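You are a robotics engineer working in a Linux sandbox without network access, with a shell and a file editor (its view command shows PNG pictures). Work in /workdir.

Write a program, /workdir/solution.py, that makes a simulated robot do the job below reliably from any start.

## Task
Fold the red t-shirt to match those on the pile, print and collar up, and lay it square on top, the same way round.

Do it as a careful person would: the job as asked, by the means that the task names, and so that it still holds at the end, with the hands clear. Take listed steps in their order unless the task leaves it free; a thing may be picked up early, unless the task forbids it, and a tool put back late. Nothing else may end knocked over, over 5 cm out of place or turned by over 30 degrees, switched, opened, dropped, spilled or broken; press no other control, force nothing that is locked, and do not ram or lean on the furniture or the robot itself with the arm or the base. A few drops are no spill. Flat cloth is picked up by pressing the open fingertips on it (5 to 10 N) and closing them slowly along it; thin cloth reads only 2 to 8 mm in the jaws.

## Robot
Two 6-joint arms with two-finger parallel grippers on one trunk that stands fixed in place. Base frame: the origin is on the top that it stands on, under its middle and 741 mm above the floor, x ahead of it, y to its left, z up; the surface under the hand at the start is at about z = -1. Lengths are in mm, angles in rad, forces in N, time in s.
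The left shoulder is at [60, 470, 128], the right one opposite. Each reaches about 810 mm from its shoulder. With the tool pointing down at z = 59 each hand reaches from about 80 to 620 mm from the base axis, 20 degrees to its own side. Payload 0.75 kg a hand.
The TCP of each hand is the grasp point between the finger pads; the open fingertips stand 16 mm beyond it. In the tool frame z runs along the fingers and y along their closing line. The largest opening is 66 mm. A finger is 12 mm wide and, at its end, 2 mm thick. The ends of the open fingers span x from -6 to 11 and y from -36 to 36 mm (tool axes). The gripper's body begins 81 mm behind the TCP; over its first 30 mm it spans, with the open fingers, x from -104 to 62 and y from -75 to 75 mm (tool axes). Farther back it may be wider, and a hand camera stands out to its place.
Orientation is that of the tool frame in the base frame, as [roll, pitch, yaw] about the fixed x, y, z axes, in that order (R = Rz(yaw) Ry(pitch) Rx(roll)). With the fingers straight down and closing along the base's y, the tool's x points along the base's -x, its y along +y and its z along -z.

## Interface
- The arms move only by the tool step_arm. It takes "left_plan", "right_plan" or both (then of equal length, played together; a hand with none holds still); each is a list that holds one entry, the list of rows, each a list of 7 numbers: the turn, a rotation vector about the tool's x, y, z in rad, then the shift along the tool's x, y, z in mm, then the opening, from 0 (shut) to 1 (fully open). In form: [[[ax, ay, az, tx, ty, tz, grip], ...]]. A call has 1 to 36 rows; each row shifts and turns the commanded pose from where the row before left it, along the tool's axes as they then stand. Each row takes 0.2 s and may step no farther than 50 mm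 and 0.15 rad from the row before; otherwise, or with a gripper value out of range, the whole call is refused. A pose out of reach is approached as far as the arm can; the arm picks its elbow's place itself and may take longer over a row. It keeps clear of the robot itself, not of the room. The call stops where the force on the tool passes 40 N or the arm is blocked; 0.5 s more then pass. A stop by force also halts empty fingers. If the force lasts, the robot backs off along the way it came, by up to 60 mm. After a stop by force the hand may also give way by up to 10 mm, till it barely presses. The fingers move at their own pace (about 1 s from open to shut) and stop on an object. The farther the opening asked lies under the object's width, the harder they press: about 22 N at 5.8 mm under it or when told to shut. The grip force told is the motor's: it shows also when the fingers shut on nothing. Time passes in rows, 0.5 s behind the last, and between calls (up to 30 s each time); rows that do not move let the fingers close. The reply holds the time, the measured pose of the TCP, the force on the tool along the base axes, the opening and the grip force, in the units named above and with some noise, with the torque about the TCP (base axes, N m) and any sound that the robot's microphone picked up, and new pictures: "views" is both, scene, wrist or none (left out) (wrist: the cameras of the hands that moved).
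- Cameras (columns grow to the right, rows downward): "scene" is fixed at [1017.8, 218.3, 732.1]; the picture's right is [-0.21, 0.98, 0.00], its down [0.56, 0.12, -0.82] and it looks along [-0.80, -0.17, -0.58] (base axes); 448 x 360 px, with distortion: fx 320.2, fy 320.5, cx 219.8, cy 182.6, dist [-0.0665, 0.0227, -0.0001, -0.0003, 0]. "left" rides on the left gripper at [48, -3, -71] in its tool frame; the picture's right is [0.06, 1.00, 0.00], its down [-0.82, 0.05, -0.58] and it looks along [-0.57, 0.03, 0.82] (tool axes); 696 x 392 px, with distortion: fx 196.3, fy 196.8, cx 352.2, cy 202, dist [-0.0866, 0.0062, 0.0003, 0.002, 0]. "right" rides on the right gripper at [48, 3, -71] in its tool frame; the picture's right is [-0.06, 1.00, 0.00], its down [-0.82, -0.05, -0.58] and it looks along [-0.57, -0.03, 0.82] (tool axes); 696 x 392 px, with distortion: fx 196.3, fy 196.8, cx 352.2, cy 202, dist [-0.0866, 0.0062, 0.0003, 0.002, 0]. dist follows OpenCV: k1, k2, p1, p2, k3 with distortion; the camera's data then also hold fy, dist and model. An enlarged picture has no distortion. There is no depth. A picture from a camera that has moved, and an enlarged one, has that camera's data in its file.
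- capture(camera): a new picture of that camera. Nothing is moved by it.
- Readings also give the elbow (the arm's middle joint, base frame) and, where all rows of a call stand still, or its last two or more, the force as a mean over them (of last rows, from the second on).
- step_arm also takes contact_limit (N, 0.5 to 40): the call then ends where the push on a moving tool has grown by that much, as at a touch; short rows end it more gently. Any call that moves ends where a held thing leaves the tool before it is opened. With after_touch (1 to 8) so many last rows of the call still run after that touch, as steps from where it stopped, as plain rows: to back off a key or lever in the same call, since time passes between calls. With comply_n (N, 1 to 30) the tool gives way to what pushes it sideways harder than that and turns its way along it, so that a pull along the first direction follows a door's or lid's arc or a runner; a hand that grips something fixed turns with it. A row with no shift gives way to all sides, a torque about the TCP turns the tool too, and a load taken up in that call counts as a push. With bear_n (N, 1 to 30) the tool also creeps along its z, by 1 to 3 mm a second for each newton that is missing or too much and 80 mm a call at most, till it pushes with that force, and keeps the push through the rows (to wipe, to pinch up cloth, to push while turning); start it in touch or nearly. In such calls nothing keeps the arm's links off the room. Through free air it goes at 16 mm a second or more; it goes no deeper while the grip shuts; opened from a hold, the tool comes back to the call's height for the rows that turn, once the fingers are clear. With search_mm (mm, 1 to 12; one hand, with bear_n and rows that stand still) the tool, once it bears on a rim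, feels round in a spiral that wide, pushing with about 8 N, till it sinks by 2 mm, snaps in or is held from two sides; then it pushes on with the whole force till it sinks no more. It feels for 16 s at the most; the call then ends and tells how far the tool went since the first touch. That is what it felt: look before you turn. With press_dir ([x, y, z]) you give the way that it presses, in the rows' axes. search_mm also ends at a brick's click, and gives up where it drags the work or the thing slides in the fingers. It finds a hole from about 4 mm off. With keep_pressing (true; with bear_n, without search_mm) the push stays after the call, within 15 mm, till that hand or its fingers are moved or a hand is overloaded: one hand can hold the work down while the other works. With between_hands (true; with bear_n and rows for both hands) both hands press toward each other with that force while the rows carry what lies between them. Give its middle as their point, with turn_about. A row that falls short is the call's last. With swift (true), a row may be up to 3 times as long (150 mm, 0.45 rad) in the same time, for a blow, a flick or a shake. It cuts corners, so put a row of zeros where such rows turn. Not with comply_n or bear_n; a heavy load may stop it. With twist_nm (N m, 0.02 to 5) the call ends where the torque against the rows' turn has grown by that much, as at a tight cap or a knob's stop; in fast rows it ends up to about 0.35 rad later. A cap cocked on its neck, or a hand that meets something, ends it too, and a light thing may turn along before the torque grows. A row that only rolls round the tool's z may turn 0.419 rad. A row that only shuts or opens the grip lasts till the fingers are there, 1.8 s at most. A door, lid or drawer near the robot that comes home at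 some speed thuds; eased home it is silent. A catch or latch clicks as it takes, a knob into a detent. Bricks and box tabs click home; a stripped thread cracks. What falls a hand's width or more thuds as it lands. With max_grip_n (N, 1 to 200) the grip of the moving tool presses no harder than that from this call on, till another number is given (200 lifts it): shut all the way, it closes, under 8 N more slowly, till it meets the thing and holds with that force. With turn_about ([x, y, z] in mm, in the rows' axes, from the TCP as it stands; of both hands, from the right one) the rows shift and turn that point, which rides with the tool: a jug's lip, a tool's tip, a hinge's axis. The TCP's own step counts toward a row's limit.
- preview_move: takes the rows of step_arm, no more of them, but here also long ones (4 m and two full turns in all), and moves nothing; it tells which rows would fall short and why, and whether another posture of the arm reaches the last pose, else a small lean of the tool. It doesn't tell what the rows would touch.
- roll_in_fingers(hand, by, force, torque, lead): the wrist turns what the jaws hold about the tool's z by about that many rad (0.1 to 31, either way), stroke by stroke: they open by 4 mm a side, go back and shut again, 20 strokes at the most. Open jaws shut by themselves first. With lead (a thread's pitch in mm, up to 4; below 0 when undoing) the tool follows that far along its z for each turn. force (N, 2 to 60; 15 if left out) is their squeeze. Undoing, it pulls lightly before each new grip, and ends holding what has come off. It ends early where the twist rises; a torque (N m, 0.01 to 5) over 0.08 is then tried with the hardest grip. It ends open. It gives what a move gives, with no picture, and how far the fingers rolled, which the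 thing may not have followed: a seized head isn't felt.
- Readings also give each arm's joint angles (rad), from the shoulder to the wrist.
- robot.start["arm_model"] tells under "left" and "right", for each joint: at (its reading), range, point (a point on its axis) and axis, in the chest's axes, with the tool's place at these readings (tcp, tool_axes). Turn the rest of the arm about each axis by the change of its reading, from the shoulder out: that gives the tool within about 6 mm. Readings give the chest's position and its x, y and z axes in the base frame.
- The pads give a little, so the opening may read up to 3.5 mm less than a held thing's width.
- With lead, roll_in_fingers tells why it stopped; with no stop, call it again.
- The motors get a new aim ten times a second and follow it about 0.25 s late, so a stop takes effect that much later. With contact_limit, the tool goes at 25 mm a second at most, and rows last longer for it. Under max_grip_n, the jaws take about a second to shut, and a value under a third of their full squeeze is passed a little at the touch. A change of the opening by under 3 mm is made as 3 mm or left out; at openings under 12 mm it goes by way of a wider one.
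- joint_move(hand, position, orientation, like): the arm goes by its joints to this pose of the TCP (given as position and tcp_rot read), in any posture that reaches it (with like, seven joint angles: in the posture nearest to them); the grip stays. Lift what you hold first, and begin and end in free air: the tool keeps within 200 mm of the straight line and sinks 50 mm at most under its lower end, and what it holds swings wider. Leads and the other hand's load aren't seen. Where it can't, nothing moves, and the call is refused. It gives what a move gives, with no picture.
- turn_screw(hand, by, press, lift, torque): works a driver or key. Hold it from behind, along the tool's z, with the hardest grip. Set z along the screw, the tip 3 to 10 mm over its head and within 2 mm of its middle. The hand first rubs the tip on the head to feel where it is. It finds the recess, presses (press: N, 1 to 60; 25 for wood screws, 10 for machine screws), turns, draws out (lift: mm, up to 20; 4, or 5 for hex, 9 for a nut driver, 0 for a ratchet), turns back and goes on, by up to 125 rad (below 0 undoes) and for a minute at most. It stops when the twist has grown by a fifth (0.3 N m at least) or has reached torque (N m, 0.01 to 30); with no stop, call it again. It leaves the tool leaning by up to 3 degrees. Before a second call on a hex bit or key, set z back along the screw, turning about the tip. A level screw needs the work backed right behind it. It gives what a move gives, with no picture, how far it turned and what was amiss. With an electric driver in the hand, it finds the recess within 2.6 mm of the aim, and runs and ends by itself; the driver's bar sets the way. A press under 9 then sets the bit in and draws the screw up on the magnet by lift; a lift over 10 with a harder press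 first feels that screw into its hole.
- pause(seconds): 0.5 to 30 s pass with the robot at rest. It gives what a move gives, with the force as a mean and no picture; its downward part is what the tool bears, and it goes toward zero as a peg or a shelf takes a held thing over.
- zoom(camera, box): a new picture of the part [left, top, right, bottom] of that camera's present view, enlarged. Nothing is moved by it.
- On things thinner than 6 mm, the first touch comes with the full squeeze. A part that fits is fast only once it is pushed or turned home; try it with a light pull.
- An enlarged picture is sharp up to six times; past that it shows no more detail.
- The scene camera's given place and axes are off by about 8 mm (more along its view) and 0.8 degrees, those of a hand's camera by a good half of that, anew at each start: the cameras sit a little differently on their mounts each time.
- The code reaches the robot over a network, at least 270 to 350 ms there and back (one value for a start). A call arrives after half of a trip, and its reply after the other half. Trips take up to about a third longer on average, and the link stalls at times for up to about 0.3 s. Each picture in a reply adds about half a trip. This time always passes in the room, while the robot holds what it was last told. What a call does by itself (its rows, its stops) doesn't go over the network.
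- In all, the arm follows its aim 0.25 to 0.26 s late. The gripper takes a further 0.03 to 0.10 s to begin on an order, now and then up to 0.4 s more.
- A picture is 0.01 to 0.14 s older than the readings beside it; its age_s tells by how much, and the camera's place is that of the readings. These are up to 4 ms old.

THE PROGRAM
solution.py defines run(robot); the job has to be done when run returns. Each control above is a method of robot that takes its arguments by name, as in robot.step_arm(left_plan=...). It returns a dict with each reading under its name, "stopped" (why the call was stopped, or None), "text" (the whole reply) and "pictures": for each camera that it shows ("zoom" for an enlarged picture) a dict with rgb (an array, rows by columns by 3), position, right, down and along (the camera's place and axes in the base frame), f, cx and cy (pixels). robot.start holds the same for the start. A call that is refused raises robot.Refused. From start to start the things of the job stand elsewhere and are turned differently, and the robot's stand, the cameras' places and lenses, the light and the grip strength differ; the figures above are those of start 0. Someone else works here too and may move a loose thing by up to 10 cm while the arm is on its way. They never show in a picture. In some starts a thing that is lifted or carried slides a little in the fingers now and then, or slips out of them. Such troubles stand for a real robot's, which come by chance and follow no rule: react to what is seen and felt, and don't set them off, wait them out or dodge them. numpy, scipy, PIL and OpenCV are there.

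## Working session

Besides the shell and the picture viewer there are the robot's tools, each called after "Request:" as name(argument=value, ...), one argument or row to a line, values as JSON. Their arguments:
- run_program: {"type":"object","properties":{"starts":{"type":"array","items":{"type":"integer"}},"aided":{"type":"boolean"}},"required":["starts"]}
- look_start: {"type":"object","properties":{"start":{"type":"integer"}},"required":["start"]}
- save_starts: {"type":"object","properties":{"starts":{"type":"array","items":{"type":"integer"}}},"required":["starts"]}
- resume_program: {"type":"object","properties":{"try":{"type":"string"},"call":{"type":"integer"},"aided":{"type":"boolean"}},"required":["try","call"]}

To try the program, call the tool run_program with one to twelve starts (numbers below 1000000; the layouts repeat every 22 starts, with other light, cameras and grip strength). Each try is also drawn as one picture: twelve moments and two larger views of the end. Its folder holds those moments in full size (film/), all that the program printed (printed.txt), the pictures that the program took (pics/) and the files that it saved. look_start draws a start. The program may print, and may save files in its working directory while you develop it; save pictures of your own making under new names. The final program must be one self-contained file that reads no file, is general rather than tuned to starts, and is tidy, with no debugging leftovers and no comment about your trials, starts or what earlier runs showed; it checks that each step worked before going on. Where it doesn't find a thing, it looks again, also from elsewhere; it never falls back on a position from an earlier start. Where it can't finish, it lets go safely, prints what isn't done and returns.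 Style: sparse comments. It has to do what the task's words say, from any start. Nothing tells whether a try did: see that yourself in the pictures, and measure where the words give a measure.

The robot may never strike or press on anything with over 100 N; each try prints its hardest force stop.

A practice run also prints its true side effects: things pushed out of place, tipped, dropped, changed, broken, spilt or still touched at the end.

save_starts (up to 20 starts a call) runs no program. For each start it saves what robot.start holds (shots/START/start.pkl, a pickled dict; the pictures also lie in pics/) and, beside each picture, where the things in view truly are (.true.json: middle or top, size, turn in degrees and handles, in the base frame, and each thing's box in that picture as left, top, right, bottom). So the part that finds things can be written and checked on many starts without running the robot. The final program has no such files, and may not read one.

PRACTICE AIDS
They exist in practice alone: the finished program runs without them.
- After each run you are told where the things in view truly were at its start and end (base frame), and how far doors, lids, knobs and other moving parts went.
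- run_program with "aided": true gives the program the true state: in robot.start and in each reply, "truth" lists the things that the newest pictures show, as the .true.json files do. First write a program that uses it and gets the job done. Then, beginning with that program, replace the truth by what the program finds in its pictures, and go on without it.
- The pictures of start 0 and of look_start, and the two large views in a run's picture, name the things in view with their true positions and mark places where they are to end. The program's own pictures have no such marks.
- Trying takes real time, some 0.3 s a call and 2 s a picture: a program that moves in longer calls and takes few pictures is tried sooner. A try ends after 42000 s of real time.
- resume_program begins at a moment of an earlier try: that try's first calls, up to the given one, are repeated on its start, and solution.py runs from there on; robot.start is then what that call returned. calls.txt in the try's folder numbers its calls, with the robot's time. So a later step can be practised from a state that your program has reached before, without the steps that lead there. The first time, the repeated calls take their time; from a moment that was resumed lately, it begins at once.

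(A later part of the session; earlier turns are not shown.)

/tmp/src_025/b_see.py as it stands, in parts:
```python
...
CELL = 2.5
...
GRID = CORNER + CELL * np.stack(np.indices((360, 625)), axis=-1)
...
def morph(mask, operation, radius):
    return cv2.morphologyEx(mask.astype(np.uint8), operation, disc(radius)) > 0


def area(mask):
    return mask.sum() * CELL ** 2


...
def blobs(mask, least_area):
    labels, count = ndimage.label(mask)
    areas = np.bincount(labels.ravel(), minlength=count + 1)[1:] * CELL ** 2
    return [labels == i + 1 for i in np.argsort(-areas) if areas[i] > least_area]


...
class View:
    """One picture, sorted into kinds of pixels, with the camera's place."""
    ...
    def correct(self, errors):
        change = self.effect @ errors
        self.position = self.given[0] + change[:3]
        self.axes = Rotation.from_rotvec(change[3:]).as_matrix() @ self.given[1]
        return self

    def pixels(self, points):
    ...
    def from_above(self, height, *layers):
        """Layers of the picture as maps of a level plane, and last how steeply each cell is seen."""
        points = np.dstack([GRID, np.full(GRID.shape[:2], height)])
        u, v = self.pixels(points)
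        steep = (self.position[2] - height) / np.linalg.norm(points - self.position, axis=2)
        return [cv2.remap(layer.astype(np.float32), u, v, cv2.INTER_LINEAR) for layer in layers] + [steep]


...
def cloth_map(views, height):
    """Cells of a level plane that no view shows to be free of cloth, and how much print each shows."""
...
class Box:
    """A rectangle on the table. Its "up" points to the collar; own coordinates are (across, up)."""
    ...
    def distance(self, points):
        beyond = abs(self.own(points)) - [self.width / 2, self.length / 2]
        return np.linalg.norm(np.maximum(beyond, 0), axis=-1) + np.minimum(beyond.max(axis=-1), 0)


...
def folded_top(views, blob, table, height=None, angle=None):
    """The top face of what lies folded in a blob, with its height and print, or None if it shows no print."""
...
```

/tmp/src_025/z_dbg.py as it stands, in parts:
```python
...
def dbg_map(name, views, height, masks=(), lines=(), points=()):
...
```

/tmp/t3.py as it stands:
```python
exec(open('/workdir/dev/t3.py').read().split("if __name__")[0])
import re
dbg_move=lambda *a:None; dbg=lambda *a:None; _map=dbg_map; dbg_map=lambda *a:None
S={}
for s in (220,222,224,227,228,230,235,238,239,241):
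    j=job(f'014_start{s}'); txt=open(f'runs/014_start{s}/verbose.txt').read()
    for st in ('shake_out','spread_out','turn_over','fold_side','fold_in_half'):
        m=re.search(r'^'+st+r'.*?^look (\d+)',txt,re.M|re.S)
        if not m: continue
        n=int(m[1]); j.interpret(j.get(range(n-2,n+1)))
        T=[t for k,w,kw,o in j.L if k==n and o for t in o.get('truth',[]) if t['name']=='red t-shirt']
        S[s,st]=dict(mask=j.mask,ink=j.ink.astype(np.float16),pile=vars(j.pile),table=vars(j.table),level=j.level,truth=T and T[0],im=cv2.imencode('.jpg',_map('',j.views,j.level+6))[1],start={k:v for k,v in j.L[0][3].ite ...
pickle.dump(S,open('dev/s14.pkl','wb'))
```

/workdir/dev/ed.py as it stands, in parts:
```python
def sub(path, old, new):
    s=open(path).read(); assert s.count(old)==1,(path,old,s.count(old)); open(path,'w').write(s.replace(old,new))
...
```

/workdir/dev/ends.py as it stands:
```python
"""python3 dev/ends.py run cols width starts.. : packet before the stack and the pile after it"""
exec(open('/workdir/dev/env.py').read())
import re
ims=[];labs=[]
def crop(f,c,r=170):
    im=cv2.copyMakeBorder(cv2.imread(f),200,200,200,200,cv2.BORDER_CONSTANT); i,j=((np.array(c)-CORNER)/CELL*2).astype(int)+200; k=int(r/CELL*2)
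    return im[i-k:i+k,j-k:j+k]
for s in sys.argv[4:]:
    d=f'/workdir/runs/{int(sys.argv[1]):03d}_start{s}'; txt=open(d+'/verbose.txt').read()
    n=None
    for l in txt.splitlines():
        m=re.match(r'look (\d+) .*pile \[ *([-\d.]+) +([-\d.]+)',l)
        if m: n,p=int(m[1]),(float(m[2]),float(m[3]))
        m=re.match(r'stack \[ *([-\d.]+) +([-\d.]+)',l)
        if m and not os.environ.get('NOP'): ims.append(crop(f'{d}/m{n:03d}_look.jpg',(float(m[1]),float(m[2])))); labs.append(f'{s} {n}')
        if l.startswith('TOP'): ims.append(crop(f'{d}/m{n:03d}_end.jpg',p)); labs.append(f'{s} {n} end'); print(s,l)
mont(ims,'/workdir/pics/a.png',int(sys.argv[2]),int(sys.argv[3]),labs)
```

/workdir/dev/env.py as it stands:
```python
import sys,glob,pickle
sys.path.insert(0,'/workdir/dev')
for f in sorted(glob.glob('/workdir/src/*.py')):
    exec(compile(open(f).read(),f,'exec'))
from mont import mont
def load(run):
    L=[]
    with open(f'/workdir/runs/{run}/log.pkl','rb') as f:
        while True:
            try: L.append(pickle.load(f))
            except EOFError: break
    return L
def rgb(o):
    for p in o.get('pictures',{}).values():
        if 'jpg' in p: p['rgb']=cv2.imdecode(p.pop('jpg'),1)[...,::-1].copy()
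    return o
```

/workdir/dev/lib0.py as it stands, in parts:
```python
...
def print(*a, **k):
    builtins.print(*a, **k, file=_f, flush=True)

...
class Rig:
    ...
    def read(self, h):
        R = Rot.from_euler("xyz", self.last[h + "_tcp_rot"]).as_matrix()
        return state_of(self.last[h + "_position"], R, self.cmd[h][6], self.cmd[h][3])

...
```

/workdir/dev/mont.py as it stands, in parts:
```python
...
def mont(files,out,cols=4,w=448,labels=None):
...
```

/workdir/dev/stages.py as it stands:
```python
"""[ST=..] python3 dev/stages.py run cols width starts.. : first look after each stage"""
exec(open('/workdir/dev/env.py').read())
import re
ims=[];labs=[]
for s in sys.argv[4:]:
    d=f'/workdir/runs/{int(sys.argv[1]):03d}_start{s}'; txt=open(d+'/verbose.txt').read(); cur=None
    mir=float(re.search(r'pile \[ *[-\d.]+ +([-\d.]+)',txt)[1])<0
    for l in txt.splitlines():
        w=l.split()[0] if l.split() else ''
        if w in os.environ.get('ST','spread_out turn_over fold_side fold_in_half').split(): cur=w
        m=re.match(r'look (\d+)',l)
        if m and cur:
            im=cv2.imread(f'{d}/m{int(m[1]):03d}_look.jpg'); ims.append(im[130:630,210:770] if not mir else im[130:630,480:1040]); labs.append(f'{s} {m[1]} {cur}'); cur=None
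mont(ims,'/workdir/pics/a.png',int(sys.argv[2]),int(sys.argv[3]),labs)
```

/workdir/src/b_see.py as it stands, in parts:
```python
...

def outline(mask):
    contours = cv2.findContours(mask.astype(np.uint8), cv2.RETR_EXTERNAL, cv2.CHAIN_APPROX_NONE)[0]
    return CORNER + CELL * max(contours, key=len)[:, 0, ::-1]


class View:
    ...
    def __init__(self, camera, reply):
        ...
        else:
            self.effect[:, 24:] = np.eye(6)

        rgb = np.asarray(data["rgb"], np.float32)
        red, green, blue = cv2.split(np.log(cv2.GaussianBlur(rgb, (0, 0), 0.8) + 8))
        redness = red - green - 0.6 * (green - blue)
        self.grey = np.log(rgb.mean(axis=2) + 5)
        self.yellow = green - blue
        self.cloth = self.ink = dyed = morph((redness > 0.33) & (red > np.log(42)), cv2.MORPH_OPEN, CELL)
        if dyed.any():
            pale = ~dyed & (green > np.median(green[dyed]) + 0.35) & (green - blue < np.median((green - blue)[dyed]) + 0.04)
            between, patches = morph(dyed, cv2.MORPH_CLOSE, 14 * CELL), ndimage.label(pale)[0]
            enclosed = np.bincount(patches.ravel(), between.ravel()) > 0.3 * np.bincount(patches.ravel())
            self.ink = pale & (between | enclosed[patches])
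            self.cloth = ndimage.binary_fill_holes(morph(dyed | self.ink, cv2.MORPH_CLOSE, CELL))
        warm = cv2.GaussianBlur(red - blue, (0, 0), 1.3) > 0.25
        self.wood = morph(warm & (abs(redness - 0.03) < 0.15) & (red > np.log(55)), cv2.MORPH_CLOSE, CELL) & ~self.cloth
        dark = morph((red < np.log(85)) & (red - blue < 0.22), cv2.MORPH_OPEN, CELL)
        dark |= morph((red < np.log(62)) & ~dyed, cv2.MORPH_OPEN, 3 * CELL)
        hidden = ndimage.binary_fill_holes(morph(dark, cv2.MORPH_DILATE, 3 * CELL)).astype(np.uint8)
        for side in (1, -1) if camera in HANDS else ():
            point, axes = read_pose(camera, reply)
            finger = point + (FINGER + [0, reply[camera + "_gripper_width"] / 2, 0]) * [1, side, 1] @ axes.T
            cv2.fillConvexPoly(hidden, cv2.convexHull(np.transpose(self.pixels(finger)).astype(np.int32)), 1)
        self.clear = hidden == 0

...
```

```bash
cd /workdir && for d in runs/025_*; do echo $(basename $d | cut -c10-) $(grep "^tidy" $d/verbose.txt | sed 's/tidy//; s/  */ /g'); done; grep -E "^(shake_out|spread_out|turn_over|fold_side|draw_in|shove|REGRIP)" runs/025_start893/verbose.txt | cut -c1-150; python3 dev/stages.py 25 6 320 893 881 900
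```

```text
881 1 [-0.15 -0.35 0. ] 2 [-0.28 -0.42 0.4 0. 0. ] 3 [-0.57 -0.71 0.34 -0.21 0.43]
883 1 [-0.17 0.02 0. ] 2 [ 0.21 -0.04 0.3 -0.02 0. ] 3 [ 0.03 0.16 0.57 -0.05 0.53]
884 1 [-0.36 -0.16 0. ] 2 [-0.14 -0.12 0.34 -0.04 0. ] 3 [-0.39 -0.23 0.4 -0.03 0.12]
886 1 [ 0.34 -0. 0. ] 2 [ 0.22 0.13 0.15 -0.06 0. ] 3 [-0. -0.18 0.49 -0.1 0.22]
887 1 [ 0. -0.15 0. ] 2 [ 0.03 -0.09 0.28 -0.03 0. ] 3 [-0.14 -0.43 0.27 -0.11 0.22]
889
891 1 [ 0.16 -0.07 0. ] 2 [ 0.25 0.04 0.28 -0.07 0. ] 3 [ 0.11 -0.03 0.37 -0.24 0.57]
892 1 [-0.77 0.01 0. ] 2 [ 0.2 -0.11 0.31 -0.13 0. ] 3 [ 0.41 -0.32 0.68 -0.1 0.42]
893 1 [-0.25 0.24 0. ] 2 [0.27 0.19 0.35 0.01 0. ] 3 [ 0.21 -0.29 0.33 -0.21 -0.89]
898 1 [0.09 0.13 0. ] 2 [-0.05 0.09 0.22 -0.05 0. ] 3 [-0.47 0.13 0.4 -0.22 0.24]
900 1 [-0.04 -0.06 0. ] 2 [-0.47 -0.01 0.3 0.11 0. ] 3 [ 0.08 -0.27 0.55 -0.04 0.4 ]
901 1 [-0.05 -0.02 0. ] 2 [ 0.13 -0.02 0.38 -0.01 0. ] 3 [ 0.1 0.37 0.32 -0.23 0.56] 3 [-0.06 0.13 0.36 -0.21 0.57]
shove {'right': array([  25.29937211, -224.93319495,    9.18118015,    2.49559656,    0.27947518,   -0.21069794,    1.        ])} 98 38 [ 319. -262.] 
shake_out [187.5  37.5] 20.0 2 208
spread_out [142.5  45. ] 15.0 390 8 287
turn_over -29 [225. 405.] -98.0 47 -20 403 416
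turn_over -60 [225. 405.] -98.0 47 55 465 435
fold_side {'left': array([-28.77871887,  28.39695632]), 'right': array([ 50.80317962, 349.35607371])} {'left': np.float64(-48.827151655576955), 'right
shove {'right': array([ 346.77402814, -418.64863274,    9.18118015,   -1.94368523,    0.12750756,    0.32594757,    1.        ])} 95 0 [ 330. -235.] 7
shove {'right': array([ 460.37380144, -239.32219027,    9.18118015,   -0.02996853,   -0.49977549,    0.01498202,    1.        ])} 194 33 [ 162. -221.]
shove {'right': array([177.11785273, -86.91142092,   9.18118015,   1.15828109,  -0.20045742,  -0.45805766,   1.        ])} 42 24 [ 160. -241.] -24.0
```

View /workdir/pics/a.png

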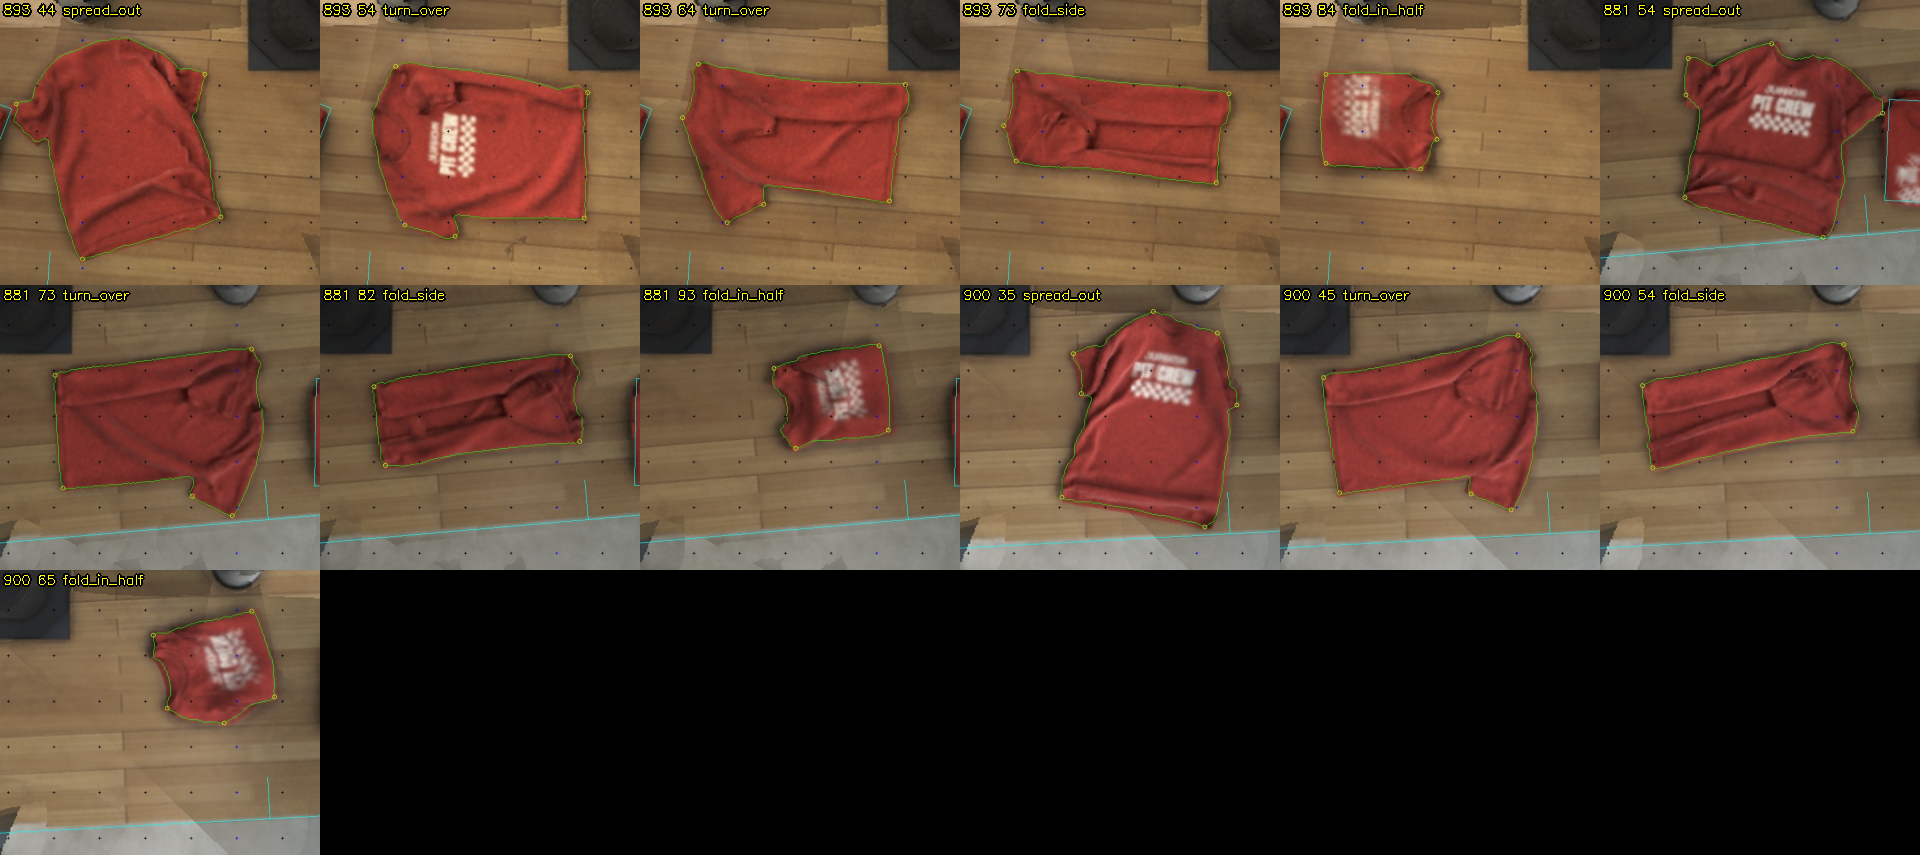

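```bash
cd /workdir && cat dev/q15.py dev/q16.py dev/mk.py; timeout 560 python3 dev/mk.py runs/025_start{881,883,884,886,887,891,892,893,898,900,901} | tail -1
```

```text
"""neck against the two creases; a>0 toward the second crease"""
exec(open('/workdir/dev/env.py').read())
I=lambda a:str(np.round(a).astype(int).tolist()).replace(' ','')
for d in sys.argv[1:]:
    out=[]; ms=pickle.load(open(d+'/masks.pkl','rb'))
    for k,m in enumerate(ms):
        M=m['mask']; st=m['stage']
        if not M.any() or not m['truth'] or m['laid'] is None: continue
        nxt=ms[k+1]['stage'] if k+1<len(ms) else ''
        b=fit_box(M,m['laid']); s=np.sign(b.across[0]); a,u=b.own(GRID[M]).T; a=a*s; N=b.own(np.array(m['truth']['neck'][:2]))*[s,1]; top=u.max()
        side=lambda r:[a[abs(u-r)<6].min()-N[0],a[abs(u-r)<6].max()-N[0]]
        if st=='turn_over' and nxt=='fold_side': out.append('one '+I([side(r)[0] for r in(top-70,top-150,top-250,u.min()+30)])+I(side(u.min()+30)[1:]))
        if st=='fold_side': out.append('strip '+I(side(top-70))+I(side(top-150))+I(side(u.min()+30)))
        if st=='fold_in_half' and ms[k-1]['stage']!=st:
            P=b.own(GRID[(m['ink']>.4)&M])[:,0]*s; out.append('packet '+I(side(top-50))+I(side(top-120))+I(side(u.min()+30))+' print'+I(np.percentile(P,[3,97]).mean()-N[0]))
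    print(d[5:8],d[14:],*out)
"""print-up shirts before the first fold: true neck in the print's frame"""
exec(open('/workdir/dev/env.py').read())
I=lambda a:str(np.round(a).astype(int).tolist()).replace(' ','')
ims=[];labs=[]
for d in sys.argv[1:]:
    ms=pickle.load(open(d+'/masks.pkl','rb'))
    for k,m in enumerate(ms[:-1]):
        M=m['mask']; n=ms[k+1]
        if n['stage']!='turn_over' or m['laid'] is None or area((m['ink']>.4)&M)<1500 or not m['truth'] or area(M)<110000: continue
        hd=-1 if m['pile']['centre'][1]>0 else 1
        f=flank_of(M,fit_box(M,m['laid']),hd); c=print_frame(m['ink'],M,f.angle); U=Flank(c.centre,c.angle,hd); N=U.own(np.array(m['truth']['neck'][:2]))
        b=fit_box(n['mask'],n['laid']); s=np.sign(b.across[0]); a,u=b.own(GRID[n['mask']]).T; a=a*s; N2=b.own(np.array(n['truth']['neck'][:2]))[0]*s
        cr=a[abs(u-u.max()+70)<6].min()-N2
        print(d[5:8],d[14:],m['stage'][:4],'neck',I(N),'crease',round(cr),'sum',round(cr-N[0]),'turn',round(np.degrees(wrap(c.angle-f.angle))*hd))
        im=cv2.imread(f"{d}/m{m['n']:03d}_look.jpg"); px=lambda p:((p-CORNER)/CELL*2)[...,::-1]
        cv2.circle(im,tuple(px(np.array(m['truth']['neck'][:2])).astype(int).tolist()),3,(255,255,255),-1); cv2.polylines(im,[px(U.place([[0,0],[0,170]])).astype(np.int32),px(U.place([[118,60],[118,150]])).astype(np.int32)],False,(255,255,0))
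        g=np.stack(np.meshgrid(np.arange(-270,270,1.5),np.arange(190,-110,-1.5)),-1); P=px(U.place(g)).astype(np.float32)
        ims.append(cv2.remap(im,P[...,0],P[...,1],cv2.INTER_LINEAR)); labs.append(f"{d[14:]} {round(cr)}")
mont(ims,'pics/a.png',5,360,labs)
"""python3 dev/mk.py run starts : cache masks of all looks"""
exec(open('/workdir/dev/t3.py').read().split("if __name__")[0])
import re
dbg=lambda *a:None; dbg_map=lambda *a:None
for d in sys.argv[1:]:
    r=d.split('/')[-1]; j=job(r); txt=open(f'runs/{r}/verbose.txt').read(); cur='start'; laid=None; out=[]
    for l in txt.splitlines():
        w=l.split()[0] if l.split() else ''
        if w in 'shake_out draw_in spread_out turn_over fold_side fold_in_half stack'.split(): cur=w
        if w in('turn_over','spread_out'):
            m=re.search(r'\[ *([-\d.]+) +([-\d.]+) *\] ([-\d.]+)',l); laid=np.radians(float(m[3]))+np.pi*(w=='spread_out')
        m=re.match(r'look (\d+)',l)
        if m and cur and cur!='stack':
            n=int(m[1])
            try: j.interpret(j.get((n-2,n-1,n)))
            except Setback: continue
            T=[t for l in j.L if l[0]==n and l[3] for t in l[3].get('truth',[]) if t['name']=='red t-shirt']
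            out.append(dict(n=n,stage=cur,laid=laid,mask=j.mask,ink=j.ink.astype(np.float16),pile=vars(j.pile),table=vars(j.table),level=j.level,truth=T[0] if T else None)); cur=None
    pickle.dump(out,open(f'runs/{r}/masks.pkl','wb'))Traceback (most recent call last):
  File "/workdir/dev/mk.py", line 6, in <module>
    r=d.split('/')[-1]; j=job(r); txt=open(f'runs/{r}/verbose.txt').read(); cur='start'; laid=None; out=[]
                          ~~~^^^
  File "<string>", line 5, in job
  File "/workdir/src/c_work.py", line 125, in interpret
    self.find_pile()
    ~~~~~~~~~~~~~~^^
  File "/workdir/src/c_work.py", line 141, in find_pile
    raise Setback("no pile in view")
Setback: no pile in view
```

```bash
cd /workdir && R=$(ls -d runs/02[45]_*/masks.pkl | sed 's/.masks.pkl//'); python3 dev/q15.py $R; R2=$(ls -d runs/0{16,17,21,24,25}_*/masks.pkl | sed 's/.masks.pkl//'); python3 dev/q16.py $R2 | grep " turn neck"; python3 dev/q16.py $R | grep -v " turn neck"
```

```text
024 770 one [-114,-114,-112,-105][173] strip [-119,88][-122,80][-117,87] packet [-123,91][-121,89][-109,93] print-9
024 772 one [-109,-107,-106,-100][164] strip [-112,97][-113,92][-109,89] packet [-121,92][-123,93][-112,91] print-16
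024 775 one [-126,-123,-124,-118][162] strip [-128,74][-130,71][-126,73] packet [-124,81][-124,82][-117,78] print-20
024 778 one [-113,-106,-104,-94][188] strip [-115,92][-115,86][-110,85] packet [-124,87][-120,86][-115,83] print-3
024 779 one [-148,-137,-136,-130][155] strip [-147,73][-137,70][-130,70] packet [-142,64][-140,70][-142,66] print-25
024 780 one [-110,-109,-112,-104][176] strip [-113,88][-115,85][-107,89] packet [-115,95][-113,92][-111,82] print-4
024 783 one [-133,-124,-124,-112][155] strip [-136,67][-129,63][-123,64] packet [-138,61][-139,59][-135,65] print-25
024 784 one [-117,-117,-114,-106][164] strip [-122,84][-124,80][-113,80] packet [-115,94][-117,86][-110,77] print-22
024 785 one [-98,-101,-104,-95][184] strip [-112,107][-116,99][-112,103] packet [-113,115][-114,115][-108,103] print1
024 786 one [-99,-100,-98,-87][180] strip [-105,98][-110,92][-99,94] packet [-113,96][-115,94][-109,98] print-13
024 787 one [-99,-96,-98,-93][186] strip [-101,99][-103,95][-96,97] packet [-119,91][-119,88][-104,90] print-12
024 789 one [-107,-105,-101,-104][176] strip [-115,84][-117,82][-107,82] packet [-131,76][-134,76][-124,79] print-30
025 881 one [-111,-109,-106,-100][157] strip [-116,80][-117,74][-108,77] packet [-116,85][-117,81][-102,86] print-27
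025 883 one [-83,-75,-74,-73][190] strip [-88,121][-92,108][-91,111] packet [-92,120][-87,122][-89,113] print1
025 884 one [-108,-101,-88,-91][168] strip [-114,85][-111,81][-116,80] packet [-113,90][-115,88][-108,85] print-16
025 886 one [-97,-98,-100,-90][182] strip [-99,103][-102,100][-92,104] packet [-106,108][-104,102][-100,88] print-5
025 887 one [-99,-98,-95,-91][173] strip [-106,98][-106,91][-99,94] packet [-100,105][-103,102][-98,100] print-5
025 891 one [-83,-84,-87,-84][189] strip [-93,116][-94,112][-92,120] packet [-81,139][-82,135][-78,120] print13
025 892 one [-89,-87,-88,-72][167] strip [-96,114][-102,102][-88,106] packet [-92,127][-95,130][-92,114] print7
025 893 one [-72,-68,-66,-86][179] strip [-74,130][-75,127][-77,130] packet [-86,117][-91,120][-74,119] print-15
025 898 one [-98,-100,-98,-96][169] strip [-100,92][-104,90][-105,94] packet [-108,94][-107,92][-98,82] print-13
025 900 one [-113,-100,-94,-95][172] strip [-117,80][-112,75][-110,83] packet [-110,91][-116,110][-114,82] print-20
016 449 turn neck [1,143] crease -99 sum -100 turn 0
016 453 turn neck [-27,186] crease -113 sum -86 turn -1
016 458 turn neck [-82,142] crease -127 sum -45 turn -11
017 563 turn neck [-27,185] crease -119 sum -92 turn 0
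017 565 turn neck [-19,154] crease -124 sum -106 turn -1
017 567 turn neck [-27,149] crease -124 sum -97 turn -7
021 1101 turn neck [-49,144] crease -170 sum -121 turn -4
021 1126 turn neck [105,-5] crease -96 sum -201 turn -2
021 660 turn neck [-9,-77] crease -6 sum 3 turn -25
024 779 turn neck [-35,178] crease -148 sum -113 turn 0
024 783 turn neck [-34,182] crease -133 sum -99 turn -1
025 893 turn neck [-24,182] crease -72 sum -48 turn -4
024 770 spre neck [3,143] crease -114 sum -118 turn -8
024 772 spre neck [20,133] crease -109 sum -129 turn 0
024 775 spre neck [4,140] crease -126 sum -129 turn -6
024 778 spre neck [6,101] crease -113 sum -119 turn 0
024 780 spre neck [3,136] crease -110 sum -113 turn -6
024 784 spre neck [16,137] crease -117 sum -134 turn 0
024 785 spre neck [7,147] crease -98 sum -105 turn -1
024 786 spre neck [6,148] crease -99 sum -105 turn -7
024 787 spre neck [14,149] crease -99 sum -113 turn 1
024 789 spre neck [4,94] crease -107 sum -111 turn -3
025 881 spre neck [10,119] crease -111 sum -121 turn -6
025 883 spre neck [16,100] crease -83 sum -98 turn -6
025 884 spre neck [11,140] crease -108 sum -119 turn -1
025 886 spre neck [11,140] crease -97 sum -108 turn -4
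025 887 spre neck [14,139] crease -99 sum -113 turn -4
025 891 spre neck [6,144] crease -83 sum -89 turn -4
025 892 spre neck [25,135] crease -89 sum -115 turn -1
025 898 spre neck [5,147] crease -98 sum -104 turn -7
025 900 spre neck [5,136] crease -113 sum -117 turn -4
```

```bash
cd /workdir && cat dev/fin.py; python3 dev/ends.py 25 4 480 883 891 892 900
```

```text
"""python3 dev/fin.py run : the stack's carries and the looks after it"""
exec(open('/workdir/dev/env.py').read())
import re
r=sys.argv[1]; L={n:o for n,w,k,o in load(r) if o}; txt=open(f'runs/{r}/verbose.txt').read()
c=[int(x) for x in re.findall(r'^\[(\d+)\] carry<stack',txt,re.M)][-4]
ims=[]
for n,cam in ((c,'scene'),(c,'left'),(c,'right'),(c+1,'scene'),(c+5,'right'),(c+7,'right'),(c+8,'left'),(c+9,'left'),(c+10,'left')):
    im=rgb(L[n])['pictures'][cam]['rgb'][...,::-1]
    if cam=='scene': im=im[190:360,140:440]
    ims.append(im.copy())
mont(ims,'pics/a.png',3,560)
883 TOP [-5. -4.] 227 240 1.0 60.0 [ 9. 42.] [16. 10. 12.  6.]
891 TOP [ 2. -1.] 219 222 2.0 66.0 [14. 48.] [14. 11.  1. 10.]
892 TOP [3. 5.] 230 212 -1.0 64.0 [11. 41.] [10. 16. -3.  4.]
900 TOP [-11.   1.] 233 227 -1.0 60.0 [-11.  33.] [27.  3.  2.  9.]
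```

View /workdir/pics/a.png

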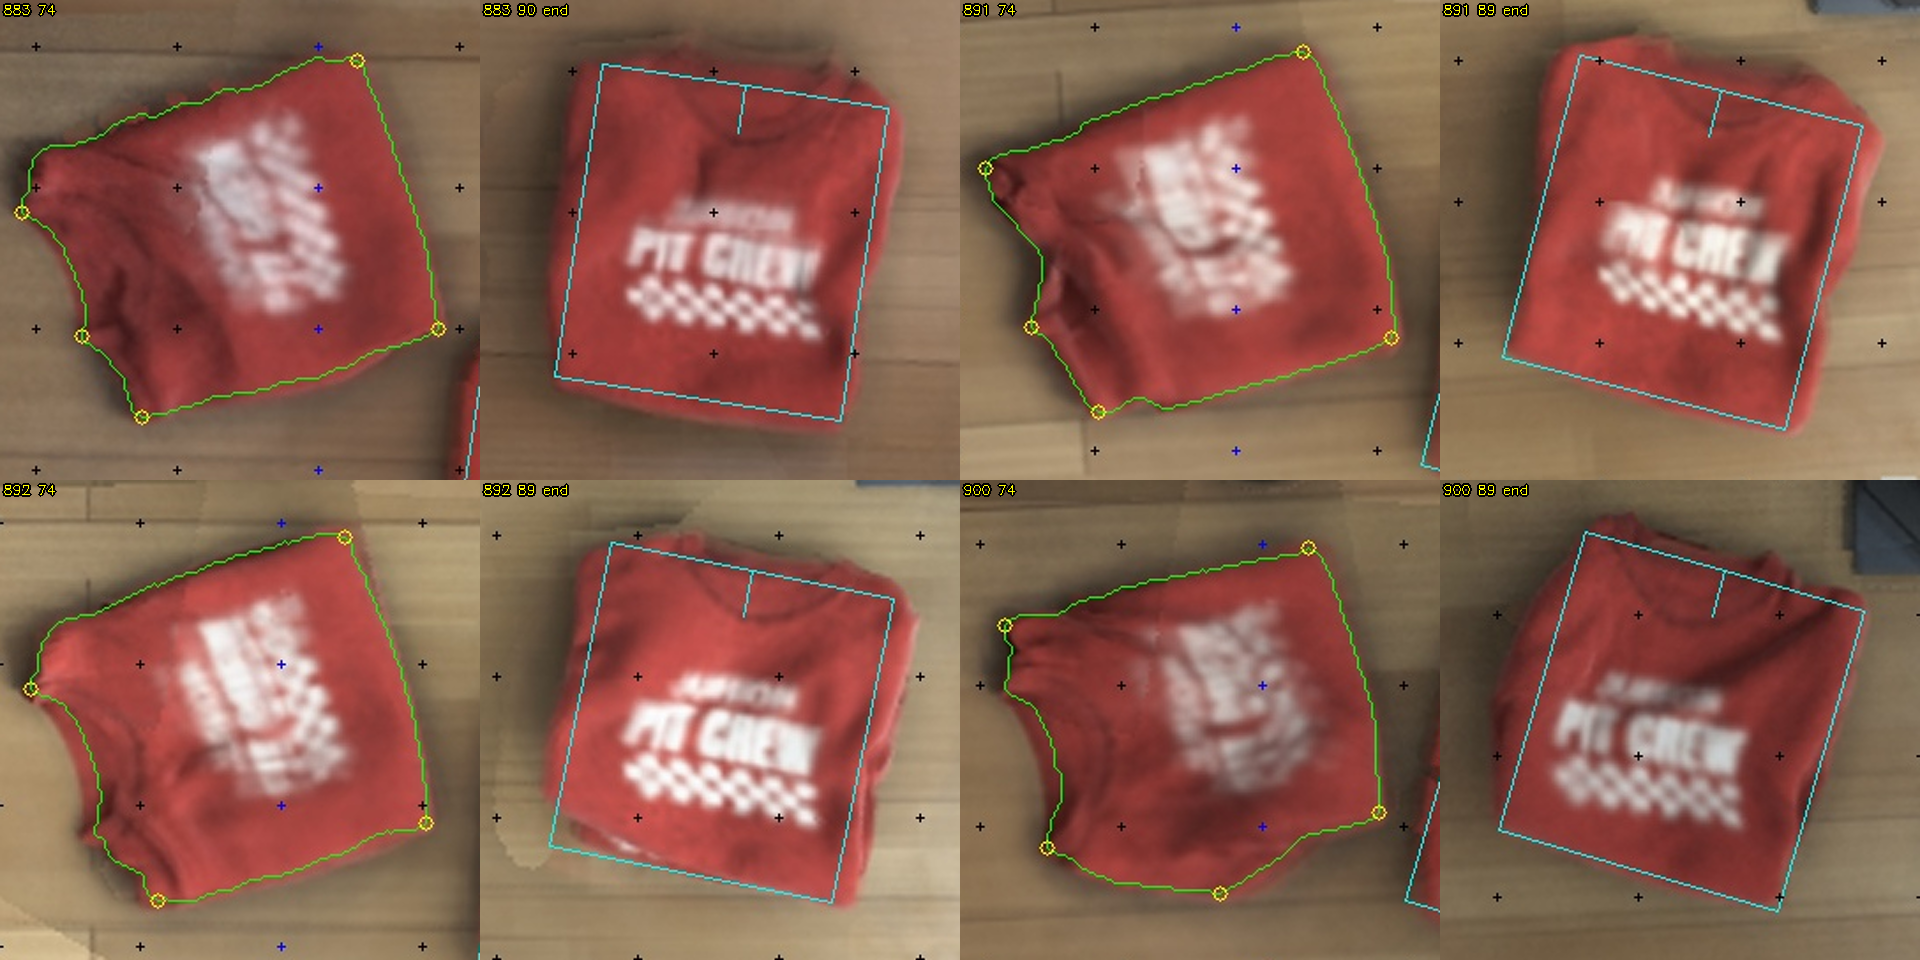

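```bash
cd /workdir && sed -n 12,18p runs/025_start901/verbose.txt | cut -c1-200; cat > dev/q22.py <<'E'
exec(open('/workdir/dev/t3.py').read().split("if __name")[0])
L=load('025_start901'); errors,level=[l[2] for l in L if l[1]=='calibration'][0][:2]
V=[View(c,o).correct(errors) for n,what,kw,o in L if 1<=n<=11 and o for c in rgb(o)['pictures']]
cloth,ink=cloth_map(V,level+6)
print(level,[area(b) for b in blobs(cloth,5000)])
for b in blobs(cloth,30000):
    t=folded_top(V,b,level); print(t and (t.height-level,t.width,t.length,area(t.mask),area(t.mask^(t.distance(GRID)<0))))
ims=[dbg_map('',V,level+6,[cloth],[])]
for v in V[-9:]:
    im=v.data['rgb'][...,::-1].copy(); cs=cv2.findContours(v.cloth.astype(np.uint8),cv2.RETR_LIST,cv2.CHAIN_APPROX_NONE)[0]; cv2.drawContours(im,cs,-1,(0,255,0),1); ims.append(im)
mont(ims[:9],'pics/a.png',3,560)
E
python3 dev/q22.py
```

```text
calibration 3490 [1.  1.8 4.5] -5.6
calibration 4049 [0.7 1.4 2.4] -5.0
calibration 3917 [0.7 1.3 2.3] -4.9
stale views []
SETBACK no pile in view
[12] tour<survey t=46.0 real=108 rows=15 | l [290 480 270] e[-1 -2  3] F[1 0 2] w65.9 | r [ 290 -480  270] e[-1  3  3] F[0 0 2] w65.9
[13] tour<survey t=48.5 real=112 rows=6 | l [290 340 280] e[-1  2 -1] F[-3  2 -4] w65.9 | r [ 290 -340  280] e[-1 -2  0] F[-3 -2 -3] w65.9
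-4.930447318731565 [np.float64(38525.0), np.float64(27956.25)]
(np.float64(36.0), np.float64(204.52670327141527), np.float64(157.70864239086066), np.float64(35225.0), np.float64(7162.5))
```

View /workdir/pics/a.png

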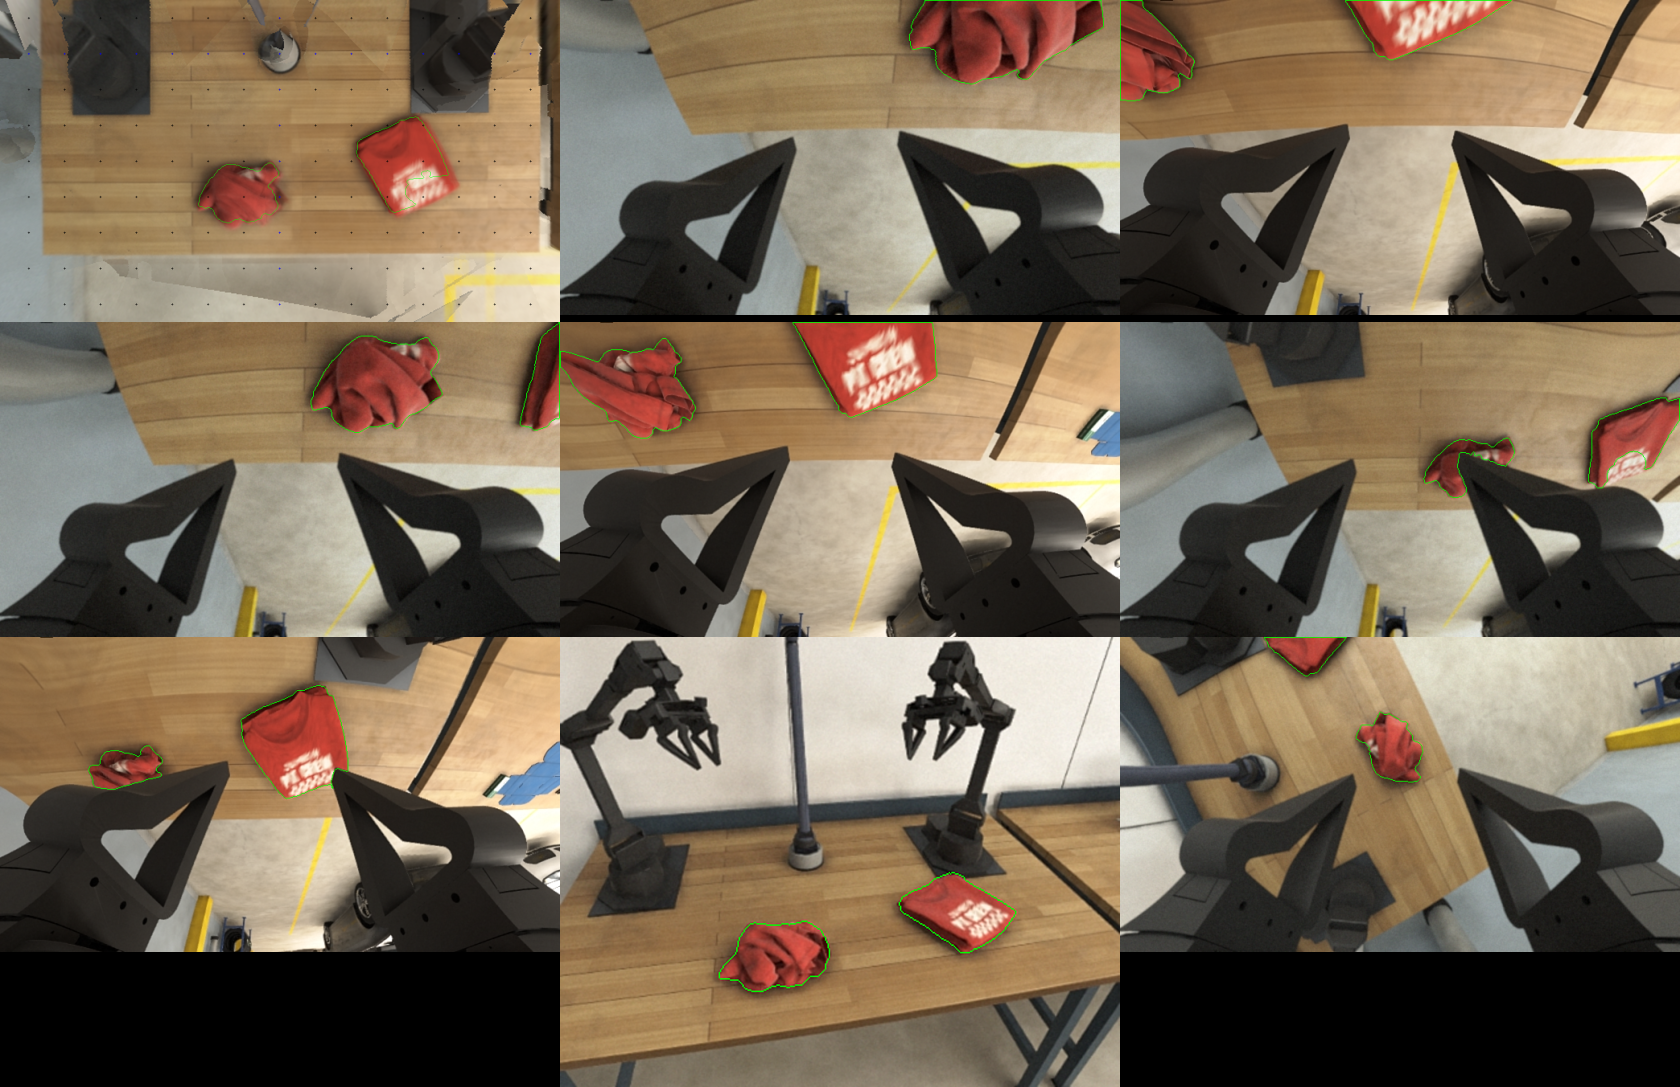

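```bash
cd /workdir && cat >> dev/q22.py <<'E'
reg=(Box([314,346],np.radians(208),195,220).distance(GRID)<0)&~cloth
ims=[]
for i,v in enumerate(V):
    inside,clear,steep=v.from_above(level+6,v.cloth,v.clear); w=(clear>.99)*np.clip((steep-.35)/.3,0,1)
    b=(w*(inside<=.5))[reg].mean()
    if b>.03:
        rgbf=np.asarray(v.data['rgb'],np.float32); red,green,blue=cv2.split(np.log(cv2.GaussianBlur(rgbf,(0,0),.8)+8)); redness=red-green-.6*(green-blue); dyed=(redness>.33)&(red>np.log(42))
        between=morph(dyed,cv2.MORPH_CLOSE,35); P=between&~dyed&(green>np.median(green[dyed])+.6)
        print(i,v.camera,round(b,2),'dyed y',np.median((green-blue)[dyed]).round(3),'ink y',np.percentile((green-blue)[P],[10,50,90]).round(3),'wood y',np.percentile((green-blue)[v.wood],[1,10,50]).round(3))
        im=v.data['rgb'][...,::-1].copy(); cs=cv2.findContours(v.cloth.astype(np.uint8),cv2.RETR_LIST,cv2.CHAIN_APPROX_NONE)[0]; cv2.drawContours(im,cs,-1,(0,255,0),1); ims.append(im)
mont(ims[:6],'pics/a.png',3,600)
E
python3 dev/q22.py
```

```text
-4.930447318731565 [np.float64(38525.0), np.float64(27956.25)]
(np.float64(36.0), np.float64(204.52670327141527), np.float64(157.70864239086066), np.float64(35225.0), np.float64(7162.5))
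0 right 0.06 dyed y 0.133 ink y [0.094 0.119 0.153] wood y [0.162 0.217 0.318]
4 right 0.68 dyed y 0.136 ink y [0.056 0.085 0.113] wood y [0.126 0.192 0.352]
6 right 0.13 dyed y 0.131 ink y [0.068 0.099 0.128] wood y [0.158 0.218 0.365]
9 left 0.06 dyed y 0.183 ink y [0.088 0.117 0.14 ] wood y [0.155 0.23  0.386]
16 right 0.05 dyed y 0.138 ink y [0.098 0.114 0.166] wood y [0.175 0.222 0.346]
18 right 0.32 dyed y 0.13 ink y [0.07  0.102 0.17 ] wood y [0.157 0.217 0.328]
20 scene 0.1 dyed y 0.149 ink y [0.092 0.109 0.131] wood y [0.16  0.227 0.383]
```

View /workdir/pics/a.png

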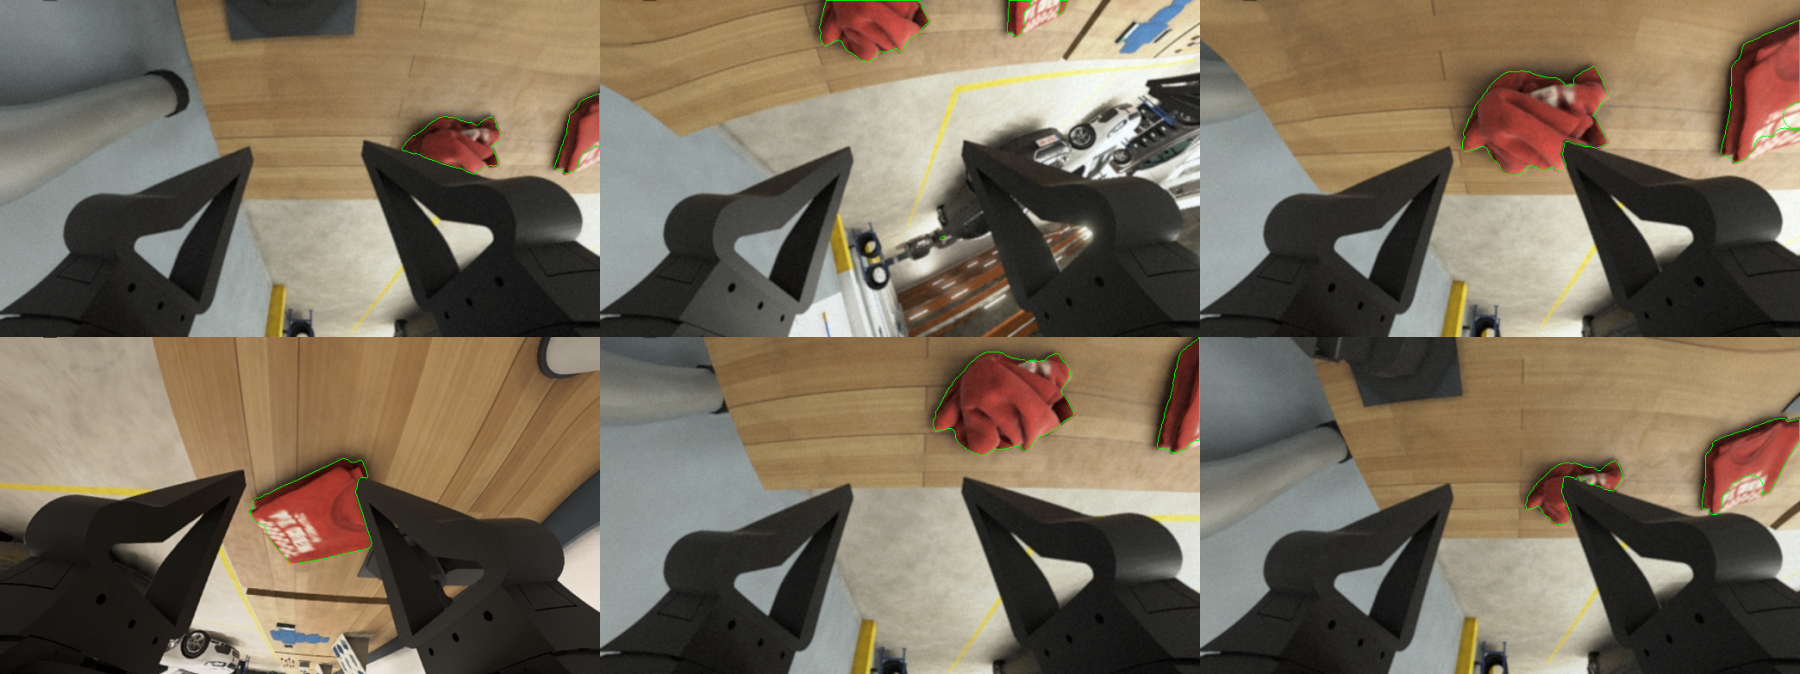

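```bash
cd /workdir && cat dev/ed.py && cat > /tmp/e.py <<'E'
exec(open('/workdir/dev/ed.py').read())
sub(B,'''def outline(mask):''','''def hulls(mask):
    contours = cv2.findContours(mask.astype(np.uint8), cv2.RETR_EXTERNAL, cv2.CHAIN_APPROX_SIMPLE)[0]
    return cv2.fillPoly(np.zeros(mask.shape, np.uint8), [cv2.convexHull(c) for c in contours], 1) > 0


def outline(mask):''')
sub(B,"self.cloth = self.ink = dyed = morph(","self.cloth = self.ink = glare = dyed = morph(")
sub(B,'''cv2.MORPH_CLOSE, CELL))
        warm''','''cv2.MORPH_CLOSE, CELL))
            glare = morph(pale & ~self.cloth & hulls(self.cloth), cv2.MORPH_OPEN, 2 * CELL)
        warm''')
sub(B,"self.clear = hidden == 0","self.clear = (hidden == 0) & ~glare")
E
python3 /tmp/e.py && python3 dev/q22.py
```

```text
def sub(path, old, new):
    s=open(path).read(); assert s.count(old)==1,(path,old,s.count(old)); open(path,'w').write(s.replace(old,new))
def block(path, first, upto, new):
    s=open(path).read(); a=s.index(first); b=s.index(upto,a+1) if upto else len(s); open(path,'w').write(s[:a]+new+s[b:])
A,B,C,D=['/workdir/src/'+n for n in('a_arm.py','b_see.py','c_work.py','d_job.py')]
-4.930447318731565 [np.float64(40743.75), np.float64(27956.25)]
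(np.float64(38.0), np.float64(202.2956262571112), np.float64(179.6913799368318), np.float64(37693.75), np.float64(8206.25))
0 right 0.05 dyed y 0.133 ink y [0.094 0.119 0.153] wood y [0.162 0.217 0.318]
4 right 0.72 dyed y 0.136 ink y [0.056 0.085 0.113] wood y [0.126 0.192 0.352]
6 right 0.08 dyed y 0.131 ink y [0.068 0.099 0.128] wood y [0.158 0.218 0.365]
9 left 0.09 dyed y 0.183 ink y [0.088 0.117 0.14 ] wood y [0.155 0.23  0.386]
16 right 0.07 dyed y 0.138 ink y [0.098 0.114 0.166] wood y [0.175 0.222 0.346]
18 right 0.03 dyed y 0.13 ink y [0.07  0.102 0.17 ] wood y [0.157 0.217 0.328]
20 scene 0.14 dyed y 0.149 ink y [0.092 0.109 0.131] wood y [0.16  0.227 0.383]
21 right 0.03 dyed y 0.14 ink y [0.099 0.109 0.175] wood y [0.184 0.257 0.353]
22 left 0.04 dyed y 0.186 ink y [0.089 0.119 0.143] wood y [0.149 0.245 0.389]
```

```bash
cd /workdir && cat >> dev/q22.py <<'E'
v=V[4]; im=v.data['rgb'][...,::-1].copy(); u,w=v.pixels(np.c_[GRID[reg],np.full(reg.sum(),level+6)]); print(u.min(),u.max(),w.min(),w.max())
a=im[0:80,440:600].copy(); im[w.astype(int).clip(0,391),u.astype(int).clip(0,695)]=(255,0,0)
mont([a,im[0:80,440:600],np.dstack([v.ink,v.cloth,v.clear]).astype(np.uint8)[0:80,440:600]*255],'pics/a.png',3,560)
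E
python3 dev/q22.py | tail -1
```

```text
469.5867 571.44403 -119.965324 42.25423
```

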